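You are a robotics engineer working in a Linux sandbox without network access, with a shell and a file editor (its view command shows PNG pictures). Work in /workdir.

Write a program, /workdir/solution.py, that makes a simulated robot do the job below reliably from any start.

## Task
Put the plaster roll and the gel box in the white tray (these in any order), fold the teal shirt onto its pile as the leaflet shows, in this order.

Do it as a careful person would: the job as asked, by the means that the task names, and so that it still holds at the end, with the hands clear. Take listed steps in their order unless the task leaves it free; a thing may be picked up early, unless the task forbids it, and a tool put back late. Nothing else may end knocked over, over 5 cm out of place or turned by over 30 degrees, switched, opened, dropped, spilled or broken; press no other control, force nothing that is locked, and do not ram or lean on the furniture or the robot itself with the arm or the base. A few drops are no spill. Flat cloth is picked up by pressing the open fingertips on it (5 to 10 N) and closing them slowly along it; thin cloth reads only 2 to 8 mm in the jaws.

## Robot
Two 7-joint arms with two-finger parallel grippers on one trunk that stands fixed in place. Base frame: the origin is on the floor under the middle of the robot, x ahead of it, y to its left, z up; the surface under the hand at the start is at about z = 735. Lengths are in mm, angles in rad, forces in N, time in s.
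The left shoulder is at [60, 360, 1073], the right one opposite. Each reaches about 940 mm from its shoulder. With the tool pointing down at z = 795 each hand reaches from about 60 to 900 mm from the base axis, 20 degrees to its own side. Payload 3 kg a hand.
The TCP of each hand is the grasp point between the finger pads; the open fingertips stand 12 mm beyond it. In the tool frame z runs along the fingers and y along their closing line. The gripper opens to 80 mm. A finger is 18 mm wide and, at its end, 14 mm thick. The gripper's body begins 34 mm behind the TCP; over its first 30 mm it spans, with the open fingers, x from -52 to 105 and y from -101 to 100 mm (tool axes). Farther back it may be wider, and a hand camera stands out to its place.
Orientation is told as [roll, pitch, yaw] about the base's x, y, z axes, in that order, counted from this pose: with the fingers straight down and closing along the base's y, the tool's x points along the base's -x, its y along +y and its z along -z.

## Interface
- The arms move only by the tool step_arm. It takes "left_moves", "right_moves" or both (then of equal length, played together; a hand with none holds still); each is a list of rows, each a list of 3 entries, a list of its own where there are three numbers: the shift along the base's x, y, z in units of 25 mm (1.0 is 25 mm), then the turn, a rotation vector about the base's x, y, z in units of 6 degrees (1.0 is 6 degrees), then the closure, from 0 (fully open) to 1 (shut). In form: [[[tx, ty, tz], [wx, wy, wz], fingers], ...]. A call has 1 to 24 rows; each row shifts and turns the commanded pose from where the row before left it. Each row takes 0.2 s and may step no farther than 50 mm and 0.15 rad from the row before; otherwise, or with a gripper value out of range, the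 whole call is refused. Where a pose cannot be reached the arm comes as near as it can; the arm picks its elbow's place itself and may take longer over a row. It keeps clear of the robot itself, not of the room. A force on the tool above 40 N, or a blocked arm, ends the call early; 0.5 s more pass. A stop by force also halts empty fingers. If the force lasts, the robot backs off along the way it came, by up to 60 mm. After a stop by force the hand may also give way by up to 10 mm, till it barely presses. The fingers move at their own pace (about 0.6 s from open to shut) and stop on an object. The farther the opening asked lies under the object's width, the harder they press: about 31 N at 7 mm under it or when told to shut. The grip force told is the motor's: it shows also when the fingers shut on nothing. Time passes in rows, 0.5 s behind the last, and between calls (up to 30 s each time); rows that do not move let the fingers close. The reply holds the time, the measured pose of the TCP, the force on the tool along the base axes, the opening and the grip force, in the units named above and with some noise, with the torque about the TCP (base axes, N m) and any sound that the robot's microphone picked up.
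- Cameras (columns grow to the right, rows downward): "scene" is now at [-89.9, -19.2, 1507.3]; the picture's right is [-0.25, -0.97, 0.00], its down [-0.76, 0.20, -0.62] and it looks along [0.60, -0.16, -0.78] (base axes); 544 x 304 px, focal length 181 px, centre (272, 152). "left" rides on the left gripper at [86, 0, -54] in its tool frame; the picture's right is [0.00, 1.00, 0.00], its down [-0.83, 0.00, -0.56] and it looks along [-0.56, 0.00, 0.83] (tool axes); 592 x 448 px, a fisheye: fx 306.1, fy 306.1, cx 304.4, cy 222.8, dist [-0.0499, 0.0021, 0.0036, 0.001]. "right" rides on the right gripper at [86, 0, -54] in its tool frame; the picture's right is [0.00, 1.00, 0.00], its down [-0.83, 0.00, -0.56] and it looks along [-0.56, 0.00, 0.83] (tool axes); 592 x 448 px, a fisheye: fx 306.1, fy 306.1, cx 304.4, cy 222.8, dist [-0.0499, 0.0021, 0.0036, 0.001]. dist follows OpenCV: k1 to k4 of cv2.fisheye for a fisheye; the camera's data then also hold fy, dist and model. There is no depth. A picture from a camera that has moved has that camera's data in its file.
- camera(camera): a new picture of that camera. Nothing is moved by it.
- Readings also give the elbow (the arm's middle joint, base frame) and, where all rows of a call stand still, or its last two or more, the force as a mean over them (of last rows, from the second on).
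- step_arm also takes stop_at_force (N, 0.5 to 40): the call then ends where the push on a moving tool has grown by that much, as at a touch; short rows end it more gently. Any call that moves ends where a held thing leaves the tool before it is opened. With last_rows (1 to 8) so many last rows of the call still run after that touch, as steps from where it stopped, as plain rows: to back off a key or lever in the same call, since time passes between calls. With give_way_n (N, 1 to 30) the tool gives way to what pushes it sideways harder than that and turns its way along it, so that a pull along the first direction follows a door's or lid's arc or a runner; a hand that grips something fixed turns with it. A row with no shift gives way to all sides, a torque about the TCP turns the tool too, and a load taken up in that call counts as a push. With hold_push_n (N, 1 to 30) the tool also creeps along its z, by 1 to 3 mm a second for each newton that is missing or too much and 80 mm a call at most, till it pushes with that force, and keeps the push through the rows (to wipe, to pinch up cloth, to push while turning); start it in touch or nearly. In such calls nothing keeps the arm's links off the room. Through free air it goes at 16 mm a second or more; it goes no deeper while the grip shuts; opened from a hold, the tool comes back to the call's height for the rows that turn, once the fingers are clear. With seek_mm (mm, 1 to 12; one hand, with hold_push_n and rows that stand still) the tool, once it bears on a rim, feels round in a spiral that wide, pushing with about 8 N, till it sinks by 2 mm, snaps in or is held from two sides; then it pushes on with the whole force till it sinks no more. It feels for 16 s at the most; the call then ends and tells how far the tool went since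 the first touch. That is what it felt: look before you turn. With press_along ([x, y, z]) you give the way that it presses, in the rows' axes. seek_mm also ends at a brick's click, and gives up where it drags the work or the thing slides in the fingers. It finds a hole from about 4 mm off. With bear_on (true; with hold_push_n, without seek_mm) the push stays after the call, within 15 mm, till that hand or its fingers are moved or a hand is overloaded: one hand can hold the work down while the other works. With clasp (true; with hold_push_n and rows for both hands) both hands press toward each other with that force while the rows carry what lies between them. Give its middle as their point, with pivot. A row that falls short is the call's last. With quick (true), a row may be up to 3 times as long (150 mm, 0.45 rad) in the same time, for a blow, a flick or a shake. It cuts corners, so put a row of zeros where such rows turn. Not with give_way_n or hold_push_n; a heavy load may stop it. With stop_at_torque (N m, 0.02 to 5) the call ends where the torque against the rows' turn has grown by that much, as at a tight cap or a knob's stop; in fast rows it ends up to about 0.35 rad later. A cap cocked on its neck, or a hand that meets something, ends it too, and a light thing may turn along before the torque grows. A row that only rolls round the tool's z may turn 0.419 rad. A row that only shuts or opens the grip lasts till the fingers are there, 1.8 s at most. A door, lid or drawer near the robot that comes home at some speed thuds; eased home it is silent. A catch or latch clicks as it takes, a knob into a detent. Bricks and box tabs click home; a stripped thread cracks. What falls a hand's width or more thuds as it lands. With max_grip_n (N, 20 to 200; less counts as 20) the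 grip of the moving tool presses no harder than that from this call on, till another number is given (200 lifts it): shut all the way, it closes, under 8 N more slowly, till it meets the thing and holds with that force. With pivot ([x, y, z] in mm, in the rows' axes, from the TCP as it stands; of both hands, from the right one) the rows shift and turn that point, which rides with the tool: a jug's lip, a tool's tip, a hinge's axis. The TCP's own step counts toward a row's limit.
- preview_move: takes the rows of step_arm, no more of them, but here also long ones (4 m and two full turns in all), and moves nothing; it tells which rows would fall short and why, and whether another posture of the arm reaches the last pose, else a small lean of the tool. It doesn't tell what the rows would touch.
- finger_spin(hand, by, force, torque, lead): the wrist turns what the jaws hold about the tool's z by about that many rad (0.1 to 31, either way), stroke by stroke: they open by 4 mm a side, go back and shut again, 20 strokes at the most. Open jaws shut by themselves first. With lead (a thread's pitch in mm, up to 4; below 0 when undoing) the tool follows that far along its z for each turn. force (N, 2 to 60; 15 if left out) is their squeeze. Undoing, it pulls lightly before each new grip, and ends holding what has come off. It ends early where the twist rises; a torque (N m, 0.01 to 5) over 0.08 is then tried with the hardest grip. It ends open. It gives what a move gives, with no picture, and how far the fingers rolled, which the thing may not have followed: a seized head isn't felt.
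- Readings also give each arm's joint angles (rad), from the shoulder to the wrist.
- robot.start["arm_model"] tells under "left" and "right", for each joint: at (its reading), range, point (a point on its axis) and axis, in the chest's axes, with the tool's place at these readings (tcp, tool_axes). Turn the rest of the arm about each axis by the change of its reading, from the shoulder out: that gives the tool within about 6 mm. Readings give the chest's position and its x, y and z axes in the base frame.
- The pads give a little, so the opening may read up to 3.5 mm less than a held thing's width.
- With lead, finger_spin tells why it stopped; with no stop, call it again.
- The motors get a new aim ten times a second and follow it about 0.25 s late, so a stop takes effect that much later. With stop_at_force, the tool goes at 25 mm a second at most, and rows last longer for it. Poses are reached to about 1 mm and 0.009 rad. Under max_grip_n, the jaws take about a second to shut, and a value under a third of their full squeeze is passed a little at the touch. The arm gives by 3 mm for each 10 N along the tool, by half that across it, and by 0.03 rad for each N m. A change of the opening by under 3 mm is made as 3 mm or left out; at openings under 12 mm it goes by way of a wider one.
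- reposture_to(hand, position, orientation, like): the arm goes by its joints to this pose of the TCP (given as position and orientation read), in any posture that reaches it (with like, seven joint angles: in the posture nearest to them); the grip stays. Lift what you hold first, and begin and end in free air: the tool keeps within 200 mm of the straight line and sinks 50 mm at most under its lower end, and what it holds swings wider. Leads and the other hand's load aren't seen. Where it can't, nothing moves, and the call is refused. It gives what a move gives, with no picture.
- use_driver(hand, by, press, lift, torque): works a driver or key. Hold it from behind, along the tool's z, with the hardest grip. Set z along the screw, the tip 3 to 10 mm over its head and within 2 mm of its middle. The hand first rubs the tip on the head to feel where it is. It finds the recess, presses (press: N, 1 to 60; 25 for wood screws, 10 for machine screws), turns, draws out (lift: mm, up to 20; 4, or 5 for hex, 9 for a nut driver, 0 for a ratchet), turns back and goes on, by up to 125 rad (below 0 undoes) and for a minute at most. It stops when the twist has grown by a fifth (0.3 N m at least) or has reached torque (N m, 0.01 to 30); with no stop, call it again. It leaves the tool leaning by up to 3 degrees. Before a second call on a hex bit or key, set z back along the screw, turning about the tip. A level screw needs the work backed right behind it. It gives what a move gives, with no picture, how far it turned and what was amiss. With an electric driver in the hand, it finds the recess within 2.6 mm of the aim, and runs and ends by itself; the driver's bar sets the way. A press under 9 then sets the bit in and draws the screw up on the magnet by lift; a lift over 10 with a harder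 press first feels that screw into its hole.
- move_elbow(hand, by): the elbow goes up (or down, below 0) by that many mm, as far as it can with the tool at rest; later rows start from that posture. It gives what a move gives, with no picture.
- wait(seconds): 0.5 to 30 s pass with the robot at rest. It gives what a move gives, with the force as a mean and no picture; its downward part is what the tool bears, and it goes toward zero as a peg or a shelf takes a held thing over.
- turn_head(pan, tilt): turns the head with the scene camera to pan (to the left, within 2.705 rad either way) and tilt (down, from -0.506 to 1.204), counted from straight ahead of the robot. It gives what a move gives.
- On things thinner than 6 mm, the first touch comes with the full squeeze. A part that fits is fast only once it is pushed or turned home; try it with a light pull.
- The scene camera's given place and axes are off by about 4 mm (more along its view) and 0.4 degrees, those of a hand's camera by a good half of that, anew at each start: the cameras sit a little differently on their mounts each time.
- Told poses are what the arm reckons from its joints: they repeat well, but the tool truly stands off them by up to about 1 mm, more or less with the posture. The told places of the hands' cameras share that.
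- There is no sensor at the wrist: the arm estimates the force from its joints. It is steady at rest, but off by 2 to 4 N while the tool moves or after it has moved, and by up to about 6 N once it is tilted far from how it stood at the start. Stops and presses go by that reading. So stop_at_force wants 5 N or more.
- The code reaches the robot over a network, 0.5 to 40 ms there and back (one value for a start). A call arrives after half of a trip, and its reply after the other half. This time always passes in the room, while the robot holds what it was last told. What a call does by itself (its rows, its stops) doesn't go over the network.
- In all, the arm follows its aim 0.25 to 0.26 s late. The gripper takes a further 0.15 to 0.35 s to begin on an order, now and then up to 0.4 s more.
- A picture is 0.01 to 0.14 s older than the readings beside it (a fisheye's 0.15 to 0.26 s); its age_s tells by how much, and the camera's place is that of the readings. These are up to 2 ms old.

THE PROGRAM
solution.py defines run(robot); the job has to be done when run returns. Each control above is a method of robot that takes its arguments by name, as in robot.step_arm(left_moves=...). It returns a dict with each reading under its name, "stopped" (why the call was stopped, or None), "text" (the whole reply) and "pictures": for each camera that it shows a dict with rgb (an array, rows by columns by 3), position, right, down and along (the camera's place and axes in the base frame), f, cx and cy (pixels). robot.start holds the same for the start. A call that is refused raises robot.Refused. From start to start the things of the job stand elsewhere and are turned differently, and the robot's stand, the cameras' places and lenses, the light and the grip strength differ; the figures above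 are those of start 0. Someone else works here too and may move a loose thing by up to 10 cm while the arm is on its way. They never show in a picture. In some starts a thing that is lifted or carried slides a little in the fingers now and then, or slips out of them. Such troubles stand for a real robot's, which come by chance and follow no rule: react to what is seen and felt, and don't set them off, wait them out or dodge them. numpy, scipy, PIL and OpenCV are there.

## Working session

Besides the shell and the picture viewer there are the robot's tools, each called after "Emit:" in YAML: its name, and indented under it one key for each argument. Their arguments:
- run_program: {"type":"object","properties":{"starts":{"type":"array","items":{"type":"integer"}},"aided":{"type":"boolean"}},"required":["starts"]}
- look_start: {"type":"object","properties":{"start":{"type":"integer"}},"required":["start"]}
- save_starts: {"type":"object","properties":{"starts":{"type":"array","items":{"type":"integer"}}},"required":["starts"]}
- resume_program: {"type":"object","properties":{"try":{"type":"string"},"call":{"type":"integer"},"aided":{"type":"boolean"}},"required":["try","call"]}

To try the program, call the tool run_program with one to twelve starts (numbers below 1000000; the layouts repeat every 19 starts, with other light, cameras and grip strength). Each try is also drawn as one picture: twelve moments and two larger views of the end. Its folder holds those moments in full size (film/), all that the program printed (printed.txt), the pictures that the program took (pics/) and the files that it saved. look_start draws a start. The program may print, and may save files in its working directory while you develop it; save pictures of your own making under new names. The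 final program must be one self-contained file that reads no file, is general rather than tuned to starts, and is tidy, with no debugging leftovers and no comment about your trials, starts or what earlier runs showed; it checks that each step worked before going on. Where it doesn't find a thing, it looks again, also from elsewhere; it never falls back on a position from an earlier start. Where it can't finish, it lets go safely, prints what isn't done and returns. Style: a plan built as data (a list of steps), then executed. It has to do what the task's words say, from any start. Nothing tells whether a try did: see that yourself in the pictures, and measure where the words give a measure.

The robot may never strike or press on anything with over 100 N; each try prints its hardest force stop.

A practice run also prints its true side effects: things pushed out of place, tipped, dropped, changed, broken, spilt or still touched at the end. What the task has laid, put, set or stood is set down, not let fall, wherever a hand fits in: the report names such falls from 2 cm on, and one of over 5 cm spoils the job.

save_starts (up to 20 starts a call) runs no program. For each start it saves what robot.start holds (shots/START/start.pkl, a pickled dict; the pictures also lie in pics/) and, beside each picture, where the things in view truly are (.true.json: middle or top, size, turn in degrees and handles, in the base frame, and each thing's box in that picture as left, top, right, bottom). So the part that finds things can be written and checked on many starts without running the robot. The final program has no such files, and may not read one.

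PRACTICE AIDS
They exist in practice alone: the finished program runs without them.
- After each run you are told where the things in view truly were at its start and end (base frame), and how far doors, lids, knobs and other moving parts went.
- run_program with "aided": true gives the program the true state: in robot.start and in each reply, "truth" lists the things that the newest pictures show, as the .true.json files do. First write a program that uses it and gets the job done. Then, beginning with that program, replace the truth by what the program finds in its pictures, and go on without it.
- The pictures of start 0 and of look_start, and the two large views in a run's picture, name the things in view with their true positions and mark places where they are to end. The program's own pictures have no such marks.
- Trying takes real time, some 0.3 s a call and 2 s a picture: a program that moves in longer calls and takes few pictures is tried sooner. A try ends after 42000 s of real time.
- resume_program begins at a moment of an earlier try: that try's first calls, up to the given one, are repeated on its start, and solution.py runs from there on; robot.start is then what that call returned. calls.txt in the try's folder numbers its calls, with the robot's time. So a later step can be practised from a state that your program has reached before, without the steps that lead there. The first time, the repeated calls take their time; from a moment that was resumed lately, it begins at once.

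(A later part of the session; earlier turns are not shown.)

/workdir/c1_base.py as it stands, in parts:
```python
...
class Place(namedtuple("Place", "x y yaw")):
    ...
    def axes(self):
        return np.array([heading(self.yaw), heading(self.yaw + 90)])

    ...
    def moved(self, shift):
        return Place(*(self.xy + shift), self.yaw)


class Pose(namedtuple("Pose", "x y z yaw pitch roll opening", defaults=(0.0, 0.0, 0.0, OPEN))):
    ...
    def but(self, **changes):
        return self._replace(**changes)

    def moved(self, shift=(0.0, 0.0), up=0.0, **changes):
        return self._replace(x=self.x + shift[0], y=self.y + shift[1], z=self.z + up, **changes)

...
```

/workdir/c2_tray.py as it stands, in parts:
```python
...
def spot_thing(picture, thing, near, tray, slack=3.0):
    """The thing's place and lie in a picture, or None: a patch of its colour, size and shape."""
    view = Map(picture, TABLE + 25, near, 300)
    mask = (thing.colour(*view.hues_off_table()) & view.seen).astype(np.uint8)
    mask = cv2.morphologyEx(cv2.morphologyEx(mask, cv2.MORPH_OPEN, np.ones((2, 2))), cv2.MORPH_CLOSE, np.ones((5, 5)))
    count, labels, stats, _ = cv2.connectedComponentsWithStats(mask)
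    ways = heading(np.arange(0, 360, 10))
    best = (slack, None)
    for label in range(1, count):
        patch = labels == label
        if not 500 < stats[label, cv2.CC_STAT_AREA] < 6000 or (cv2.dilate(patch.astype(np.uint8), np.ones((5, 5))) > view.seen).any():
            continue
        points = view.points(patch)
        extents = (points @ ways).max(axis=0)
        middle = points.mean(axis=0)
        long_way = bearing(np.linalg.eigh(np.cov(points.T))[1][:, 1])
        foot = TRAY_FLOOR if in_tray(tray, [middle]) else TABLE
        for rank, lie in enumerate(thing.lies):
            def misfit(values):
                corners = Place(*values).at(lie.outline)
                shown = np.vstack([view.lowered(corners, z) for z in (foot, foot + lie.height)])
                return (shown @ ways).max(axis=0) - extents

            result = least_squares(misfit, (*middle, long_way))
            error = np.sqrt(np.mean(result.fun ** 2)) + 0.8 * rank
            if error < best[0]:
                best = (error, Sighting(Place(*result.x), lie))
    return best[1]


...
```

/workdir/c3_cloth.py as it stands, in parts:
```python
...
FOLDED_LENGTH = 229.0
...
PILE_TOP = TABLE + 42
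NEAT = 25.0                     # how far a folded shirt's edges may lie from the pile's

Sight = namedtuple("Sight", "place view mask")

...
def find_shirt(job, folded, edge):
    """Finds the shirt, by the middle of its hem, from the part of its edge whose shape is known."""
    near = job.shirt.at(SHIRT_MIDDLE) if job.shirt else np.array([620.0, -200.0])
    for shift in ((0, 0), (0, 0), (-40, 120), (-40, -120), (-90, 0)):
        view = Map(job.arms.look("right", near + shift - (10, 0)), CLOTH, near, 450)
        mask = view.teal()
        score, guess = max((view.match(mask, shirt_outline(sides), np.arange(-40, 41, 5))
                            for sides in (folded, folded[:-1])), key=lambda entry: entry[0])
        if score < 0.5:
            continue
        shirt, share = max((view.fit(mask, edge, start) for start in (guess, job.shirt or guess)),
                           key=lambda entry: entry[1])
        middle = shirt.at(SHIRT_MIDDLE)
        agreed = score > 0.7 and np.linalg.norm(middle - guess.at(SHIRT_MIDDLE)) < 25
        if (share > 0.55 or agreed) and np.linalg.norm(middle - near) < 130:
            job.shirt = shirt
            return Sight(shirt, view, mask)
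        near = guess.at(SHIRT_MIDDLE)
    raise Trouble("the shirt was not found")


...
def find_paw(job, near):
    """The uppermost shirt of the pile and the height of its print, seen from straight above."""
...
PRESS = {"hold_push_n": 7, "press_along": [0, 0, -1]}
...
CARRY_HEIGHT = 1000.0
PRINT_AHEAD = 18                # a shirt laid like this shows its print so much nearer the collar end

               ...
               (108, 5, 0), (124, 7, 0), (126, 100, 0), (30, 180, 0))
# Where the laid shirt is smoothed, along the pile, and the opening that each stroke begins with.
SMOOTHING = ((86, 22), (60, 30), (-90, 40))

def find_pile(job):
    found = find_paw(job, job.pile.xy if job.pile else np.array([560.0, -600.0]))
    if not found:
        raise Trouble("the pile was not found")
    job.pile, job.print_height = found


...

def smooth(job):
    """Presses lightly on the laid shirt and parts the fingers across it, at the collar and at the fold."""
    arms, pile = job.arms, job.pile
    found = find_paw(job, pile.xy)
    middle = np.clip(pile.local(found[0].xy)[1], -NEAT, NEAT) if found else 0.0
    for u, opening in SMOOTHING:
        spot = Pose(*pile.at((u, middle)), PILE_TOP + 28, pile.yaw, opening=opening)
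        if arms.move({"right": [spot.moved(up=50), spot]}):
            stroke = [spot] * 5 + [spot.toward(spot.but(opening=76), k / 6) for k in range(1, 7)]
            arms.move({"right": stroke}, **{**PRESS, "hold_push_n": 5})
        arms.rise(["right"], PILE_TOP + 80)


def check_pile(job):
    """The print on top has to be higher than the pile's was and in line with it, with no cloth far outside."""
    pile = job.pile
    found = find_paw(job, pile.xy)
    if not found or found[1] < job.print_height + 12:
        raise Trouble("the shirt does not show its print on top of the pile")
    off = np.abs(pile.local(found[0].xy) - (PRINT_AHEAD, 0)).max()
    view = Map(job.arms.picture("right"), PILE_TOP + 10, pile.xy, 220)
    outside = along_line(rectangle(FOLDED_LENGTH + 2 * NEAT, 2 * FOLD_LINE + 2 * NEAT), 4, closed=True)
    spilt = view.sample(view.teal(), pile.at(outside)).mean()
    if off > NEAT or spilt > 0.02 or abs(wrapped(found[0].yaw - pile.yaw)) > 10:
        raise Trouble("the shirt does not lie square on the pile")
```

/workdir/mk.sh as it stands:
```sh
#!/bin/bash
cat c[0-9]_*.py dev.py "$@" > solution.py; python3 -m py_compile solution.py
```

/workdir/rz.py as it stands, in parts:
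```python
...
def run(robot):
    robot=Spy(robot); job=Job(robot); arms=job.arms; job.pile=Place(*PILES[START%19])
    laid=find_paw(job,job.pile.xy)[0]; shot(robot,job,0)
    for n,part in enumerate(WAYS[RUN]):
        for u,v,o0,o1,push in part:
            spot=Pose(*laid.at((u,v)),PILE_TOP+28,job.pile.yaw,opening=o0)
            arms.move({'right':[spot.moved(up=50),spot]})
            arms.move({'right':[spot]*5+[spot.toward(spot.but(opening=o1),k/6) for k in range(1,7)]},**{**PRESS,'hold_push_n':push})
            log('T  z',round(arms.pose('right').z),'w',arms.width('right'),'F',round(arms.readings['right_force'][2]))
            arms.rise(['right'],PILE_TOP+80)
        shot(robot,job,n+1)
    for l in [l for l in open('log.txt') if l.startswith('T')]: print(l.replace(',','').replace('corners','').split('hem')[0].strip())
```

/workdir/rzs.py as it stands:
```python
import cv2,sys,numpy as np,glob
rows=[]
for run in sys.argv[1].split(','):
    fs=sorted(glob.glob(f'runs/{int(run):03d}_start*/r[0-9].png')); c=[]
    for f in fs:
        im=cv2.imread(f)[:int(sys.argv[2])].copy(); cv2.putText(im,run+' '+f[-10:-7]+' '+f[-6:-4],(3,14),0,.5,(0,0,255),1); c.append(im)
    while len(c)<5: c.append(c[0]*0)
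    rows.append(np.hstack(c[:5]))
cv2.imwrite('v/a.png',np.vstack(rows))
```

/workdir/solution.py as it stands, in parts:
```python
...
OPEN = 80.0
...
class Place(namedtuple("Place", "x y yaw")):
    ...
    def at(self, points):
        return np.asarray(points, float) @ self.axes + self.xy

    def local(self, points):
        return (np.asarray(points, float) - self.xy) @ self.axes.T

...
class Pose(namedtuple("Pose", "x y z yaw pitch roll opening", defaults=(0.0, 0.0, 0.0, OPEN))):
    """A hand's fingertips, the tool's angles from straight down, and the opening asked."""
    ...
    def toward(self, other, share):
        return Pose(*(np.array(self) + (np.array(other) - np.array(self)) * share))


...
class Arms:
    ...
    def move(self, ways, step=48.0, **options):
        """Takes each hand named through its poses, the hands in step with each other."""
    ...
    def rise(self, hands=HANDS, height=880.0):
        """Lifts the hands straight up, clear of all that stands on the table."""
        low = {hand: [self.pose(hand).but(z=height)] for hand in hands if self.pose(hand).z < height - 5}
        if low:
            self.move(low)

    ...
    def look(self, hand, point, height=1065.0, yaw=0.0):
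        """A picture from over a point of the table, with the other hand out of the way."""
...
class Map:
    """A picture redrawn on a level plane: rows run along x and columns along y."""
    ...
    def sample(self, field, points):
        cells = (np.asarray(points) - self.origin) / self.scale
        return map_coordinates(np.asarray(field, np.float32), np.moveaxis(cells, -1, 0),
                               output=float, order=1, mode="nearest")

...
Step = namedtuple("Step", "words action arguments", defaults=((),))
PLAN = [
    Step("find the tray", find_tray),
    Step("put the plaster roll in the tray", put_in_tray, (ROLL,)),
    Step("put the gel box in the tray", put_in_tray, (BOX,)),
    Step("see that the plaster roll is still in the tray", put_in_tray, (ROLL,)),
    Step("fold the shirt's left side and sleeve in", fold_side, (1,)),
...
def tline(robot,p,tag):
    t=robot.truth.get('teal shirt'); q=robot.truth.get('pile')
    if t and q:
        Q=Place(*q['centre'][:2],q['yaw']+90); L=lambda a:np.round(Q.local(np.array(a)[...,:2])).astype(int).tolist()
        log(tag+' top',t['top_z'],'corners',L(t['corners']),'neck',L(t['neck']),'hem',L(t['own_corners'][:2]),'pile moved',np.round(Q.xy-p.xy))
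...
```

Emit:
resume_program:
  try: "041_start385"
  call: 91
  aided: true

```text
start 385: the program ran to its end; ended at 228 s after 25 calls; force stops 0; side effects: none; picture: runs/043_start385/film.png
truly, at the start (base frame, mm): plaster roll middle [537.0, 46.0, 747.0], turned -126.0 degrees; shirt tray top [546.0, 180.0, 739.0], turned -86.0 degrees; gel box middle [766.0, 127.0, 748.0], turned -107.0 degrees; teal shirt middle [711.0, -200.0, 737.0], its own corners (two of the hem, then the upper outer ends) [[479.0, -367.0, 737.0], [480.0, -34.0, 737.0], [826.0, 52.0, 738.0], [826.0, -453.0, 738.0]], the middle of its top edge [914.0, -200.0, 737.0], 100% lying open; white tray middle [546.0, 180.0, 750.0], turned -86.0 degrees; red tape gun middle [639.0, 404.0, 764.0], turned 10.0 degrees; folded teal shirt middle [639.0, -604.0, 766.0], turned -118.0 degrees; folded teal shirt middle [632.0, -606.0, 745.0], turned -120.0 degrees
truly, at the end (base frame, mm): plaster roll middle [584.0, 179.0, 751.0], turned -102.0 degrees; shirt tray top [546.0, 180.0, 739.0], turned -86.0 degrees; gel box middle [512.0, 172.0, 752.0], turned -86.0 degrees; teal shirt middle [618.0, -589.0, 791.0], its own corners (two of the hem, then the upper outer ends) [[707.0, -612.0, 783.0], [673.0, -664.0, 783.0], [662.0, -536.0, 799.0], [622.0, -645.0, 786.0]], the middle of its top edge [731.0, -646.0, 784.0], 26% lying open; folded teal shirt middle [639.0, -604.0, 766.0], turned -118.0 degrees; folded teal shirt middle [632.0, -606.0, 745.0], turned -120.0 degrees; white tray middle [546.0, 180.0, 750.0], turned -86.0 degrees; leaflet middle [948.0, -719.0, 868.0], turned -101.0 degrees; red tape gun middle [639.0, 404.0, 764.0], turned 10.0 degrees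; brown carton right bottom flap middle [523.0, 610.0, 739.0], turned to -0.0 degrees (shut 90.0, open 0.0); brown carton back bottom flap middle [519.0, 640.0, 746.0], turned to 0.0 degrees (shut 90.0, open 0.0); brown carton right wall middle [605.0, 610.0, 739.0], turned to 2.0 degrees (shut 90.0, open 0.0)
truly, parts that move: brown carton right bottom flap turns from 90 (shut) to 0 (open) degrees: -0 at the start, -0 to -0 on the way, -0 at the end; brown carton back bottom flap turns from 90 (shut) to 0 (open) degrees: 0 at the start, 0 to 0 on the way, 0 at the end; brown carton right wall turns from 90 (shut) to 0 (open) degrees: 2 at the start, 2 to 2 on the way, 2 at the end
T top 818.0  [[98 67] [-113 91] [-111 -87] [111 -39]] neck [99 8]
T  z 781 w 79.1 F 8
T top 817.0  [[116 62] [-111 91] [-115 -83] [120 -42]] neck [101 8]
T  z 780 w 79.1 F 8
T top 817.0  [[114 60] [-111 91] [-115 -83] [105 -57]] neck [102 9]
T  z 787 w 75.6 F 4
T  z 789 w 75.9 F 4
T top 815.0  [[103 70] [-111 92] [-115 -83] [106 -58]] neck [101 6]
```

```bash
cd /workdir; python3 rzs.py 42,43 360
```

```text
(no output)
```

View /workdir/v/a.png

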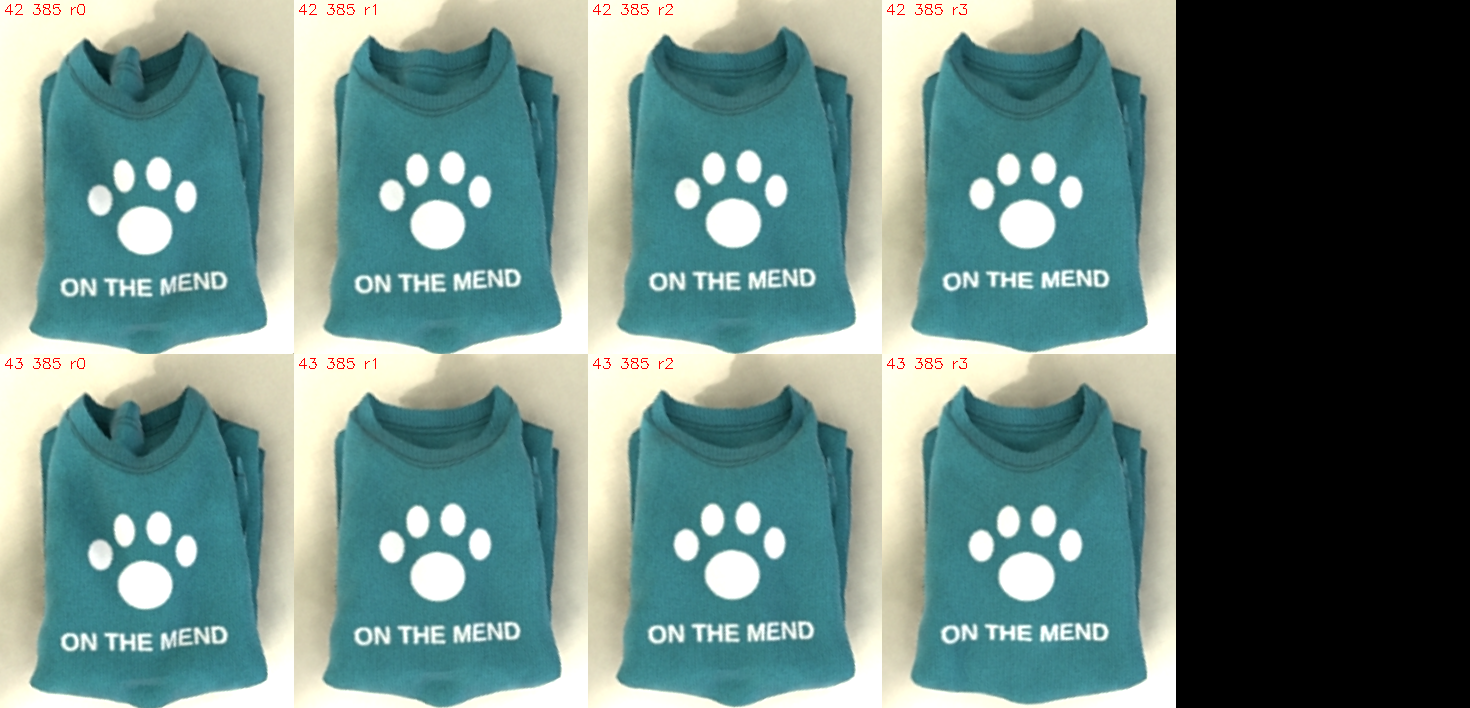

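```bash
cd /workdir
python3 - <<'E'
s=open('rz.py').read()
s=s.replace("spot.but(opening=o1)","spot.moved(np.sign(v)*(o1-o0)/2*laid.axes[1],opening=o1)")
open('rz.py','w').write(s)
E
cat > rzv.py <<'E'
N=lambda o=46,f=7,u=82:(u,0,o,80,f)
WAYS={44:[[N(),N()],[(50,-20,30,80,7),(50,20,30,80,7)],[(0,0,36,80,7)],[(-104,0,46,80,7)]]}
E
./mk.sh rz.py rzv.py
```

```text
(no output)
```

Emit:
resume_program:
  try: "041_start385"
  call: 91
  aided: true

```text
start 385: the program ran to its end; ended at 247 s after 34 calls; force stops 0; side effects: none; picture: runs/044_start385/film.png
truly, at the start (base frame, mm): plaster roll middle [537.0, 46.0, 747.0], turned -126.0 degrees; shirt tray top [546.0, 180.0, 739.0], turned -86.0 degrees; gel box middle [766.0, 127.0, 748.0], turned -107.0 degrees; teal shirt middle [711.0, -200.0, 737.0], its own corners (two of the hem, then the upper outer ends) [[479.0, -367.0, 737.0], [480.0, -34.0, 737.0], [826.0, 52.0, 738.0], [826.0, -453.0, 738.0]], the middle of its top edge [914.0, -200.0, 737.0], 100% lying open; white tray middle [546.0, 180.0, 750.0], turned -86.0 degrees; red tape gun middle [639.0, 404.0, 764.0], turned 10.0 degrees; folded teal shirt middle [639.0, -604.0, 766.0], turned -118.0 degrees; folded teal shirt middle [632.0, -606.0, 745.0], turned -120.0 degrees
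truly, at the end (base frame, mm): plaster roll middle [584.0, 179.0, 751.0], turned -102.0 degrees; shirt tray top [546.0, 180.0, 739.0], turned -86.0 degrees; gel box middle [512.0, 172.0, 752.0], turned -86.0 degrees; teal shirt middle [617.0, -591.0, 790.0], its own corners (two of the hem, then the upper outer ends) [[708.0, -611.0, 782.0], [671.0, -667.0, 785.0], [662.0, -534.0, 796.0], [619.0, -649.0, 786.0]], the middle of its top edge [729.0, -650.0, 785.0], 26% lying open; folded teal shirt middle [639.0, -604.0, 766.0], turned -118.0 degrees; folded teal shirt middle [632.0, -606.0, 745.0], turned -120.0 degrees; white tray middle [546.0, 180.0, 750.0], turned -86.0 degrees; leaflet middle [948.0, -719.0, 868.0], turned -101.0 degrees; red tape gun middle [639.0, 404.0, 764.0], turned 10.0 degrees; brown carton right bottom flap middle [523.0, 610.0, 739.0], turned to -0.0 degrees (shut 90.0, open 0.0); brown carton back bottom flap middle [519.0, 640.0, 746.0], turned to 0.0 degrees (shut 90.0, open 0.0); brown carton right wall middle [605.0, 610.0, 739.0], turned to 2.0 degrees (shut 90.0, open 0.0)
truly, parts that move: brown carton right bottom flap turns from 90 (shut) to 0 (open) degrees: -0 at the start, -0 to -0 on the way, -0 at the end; brown carton back bottom flap turns from 90 (shut) to 0 (open) degrees: 0 at the start, 0 to 0 on the way, 0 at the end; brown carton right wall turns from 90 (shut) to 0 (open) degrees: 2 at the start, 2 to 2 on the way, 2 at the end
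T top 818.0  [[98 67] [-113 91] [-111 -87] [111 -39]] neck [99 8]
T  z 781 w 79.1 F 7
T  z 779 w 79.4 F 8
T top 816.0  [[103 64] [-111 91] [-110 -88] [123 -42]] neck [102 9]
T  z 783 w 80.1 F 3
T  z 794 w 79.8 F -1
T top 817.0  [[103 67] [-111 91] [-110 -88] [122 -50]] neck [101 0]
T  z 788 w 79.4 F 7
T top 813.0  [[103 68] [-109 90] [-111 -89] [122 -49]] neck [101 2]
T  z 787 w 79.4 F 6
T top 809.0  [[103 68] [-112 90] [-112 -89] [122 -49]] neck [101 2]
```

```bash
cd /workdir; python3 rzs.py 44 360
```

```text
(no output)
```

View /workdir/v/a.png

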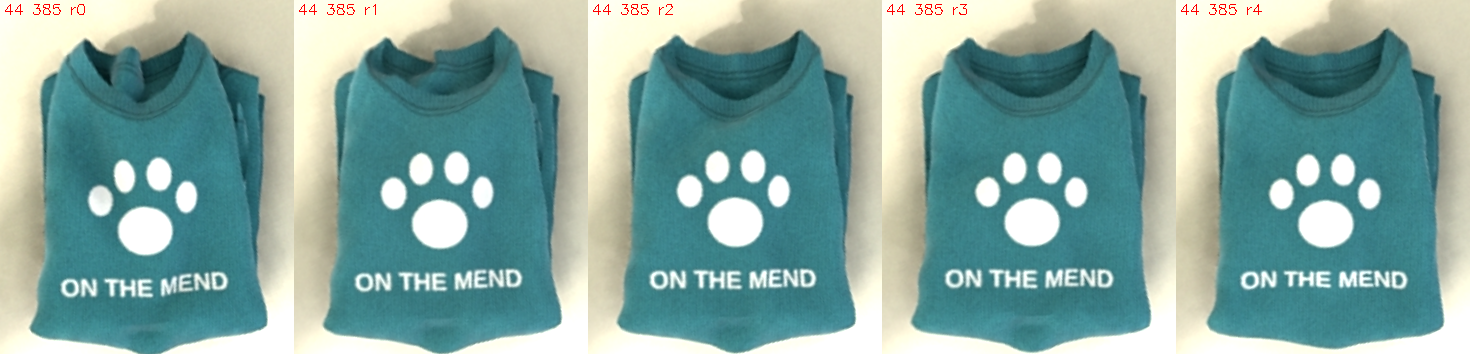

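```bash
cd /workdir && python3 - <<'E'
s=open('c3_cloth.py').read()
old=s[s.index("# Where the laid shirt is smoothed"):s.index("def find_pile")]
new='''# Where the laid shirt is smoothed, from the middle that its print marks, and each stroke's first opening.
INSIDE_COLLAR = (82, 50)
SMOOTHING = (INSIDE_COLLAR, (45, 30), INSIDE_COLLAR, (0, 36), (-104, 46))


'''
s=s.replace(old,new)
old=s[s.index("def smooth"):s.index("def check_pile")]
new='''def smooth(job):
    """Presses lightly on the laid shirt and parts the fingers across it, from inside the collar to the fold."""
    arms, pile = job.arms, job.pile
    found = find_paw(job, pile.xy)
    laid = found[0] if found else pile.moved(PRINT_AHEAD * pile.axes[0])
    limits = np.array([FOLDED_LENGTH / 2 - 10, NEAT])
    for u, opening in SMOOTHING:
        point = pile.at(np.clip(pile.local(laid.at((u, 0))), -limits, limits))
        spot = Pose(*point, PILE_TOP + 24, pile.yaw, opening=opening)
        if arms.move({"right": [spot.moved(up=50), spot]}):
            arms.move({"right": [spot] * 5 + [spot.toward(spot.but(opening=OPEN), k / 6) for k in range(1, 7)]}, **PRESS)
        arms.rise(["right"], PILE_TOP + 75)


'''
s=s.replace(old,new)
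s=s.replace("PRINT_AHEAD = 18 ","PRINT_AHEAD = 15 ")
s=s.replace("else np.array([620.0, -200.0])","else SHIRT_LOOKOUT").replace("job.pile.xy if job.pile else np.array([560.0, -600.0])","PILE_LOOKOUT")
s=s.replace('''Sight = namedtuple(''','''# Where the searches begin: ahead of the right arm, and farther to its right.
SHIRT_LOOKOUT = np.array([620.0, -200.0])
PILE_LOOKOUT = np.array([560.0, -600.0])

Sight = namedtuple(''',1)
s=s.replace('''            arms.move({"right": [spot] * 5 + [spot.toward(spot.but(opening=OPEN), k / 6) for k in range(1, 7)]}, **PRESS)
''','''            parting = [spot.toward(spot.but(opening=OPEN), k / 6) for k in range(1, 7)]
            arms.move({"right": [spot] * 5 + parting}, **PRESS)
''')
open('c3_cloth.py','w').write(s)
s=open('c2_tray.py').read()
s=s.replace('''        if not 500 < stats[label, cv2.CC_STAT_AREA] < 6000 or (cv2.dilate(patch.astype(np.uint8), np.ones((5, 5))) > view.seen).any():
            continue
''','''        cut_off = (cv2.dilate(patch.astype(np.uint8), np.ones((5, 5))) > view.seen).any()
        if cut_off or not 500 < stats[label, cv2.CC_STAT_AREA] < 6000:
            continue
''')
s=s.replace('''        patch = labels == label
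        cut_off = (cv2.dilate(patch.astype(np.uint8), np.ones((5, 5))) > view.seen).any()
        if cut_off or not 500 < stats[label, cv2.CC_STAT_AREA] < 6000:
            continue
''','''        if not 500 < stats[label, cv2.CC_STAT_AREA] < 6000:
            continue
        patch = labels == label
        if (cv2.dilate(patch.astype(np.uint8), np.ones((5, 5))) > view.seen).any():
            continue
''')
open('c2_tray.py','w').write(s)
E
cat > e.py <<'E'
VAR={}
def shot(job,n,p=None):
    arms=job.arms; Q=job.pile; p=arms.look('right',Q.xy+(30,0),1010); v=Map(p,795,Q.xy,200,.5)
    g=np.dstack(np.meshgrid(np.arange(-135,135.,1),np.arange(-110,110.,1),indexing='ij')); P=Q.at(g)
    im=np.dstack([v.sample(v.rgb[...,c],P) for c in range(3)]); im=np.clip(255*(im/np.percentile(im,50)*.55),0,255).astype(np.uint8)
    cv2.imwrite(f'r{n}.png',im[::-1,::-1,::-1]); tline(arms.robot,Q,'S')
def smooth2(job):
    arms=job.arms; shot(job,0); smooth(job); shot(job,1)
    laid=find_paw(job,job.pile.xy)[0]
    for v in (-20,20):
        spot=Pose(*laid.at((50,v)),PILE_TOP+24,job.pile.yaw,opening=30)
        arms.move({'right':[spot.moved(up=50),spot]})
        arms.move({'right':[spot]*5+[spot.toward(spot.moved(np.sign(v)*25*laid.axes[1],opening=80),k/6) for k in range(1,7)]},**PRESS)
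        arms.rise(['right'],PILE_TOP+75)
    shot(job,2)
PLAN[-2]=Step('smooth',smooth2)
E
cat c[0-9]_*.py > solution.py; awk 'length>120' solution.py; python3 mock.py 0 5 13 2>&1 | cut -c1-200 | tail; ./mk.sh e.py; python3 mock.py 3 2>&1 | cut -c1-200 | tail -5
```

```text
0 174s 9 26 [[-16, 95], [0, -15], [-80, 0]] {0: 78, 1: 41, 2: 50, 3: 110} 
5 176s 9 26 [[-20, 130], [0, -15], [-110, 0]] {0: 66, 1: 31, 2: 18, 3: 109} 
13 183s 9 29 [[-2, 15], [0, -15], [-40, 0]] {0: 62, 1: 43, 2: 67, 3: 110} 
3 208s 11 33 [[-20, 125], [0, -15], [-110, 0]] {0: 66, 1: 30, 2: 18, 3: 109} 
```

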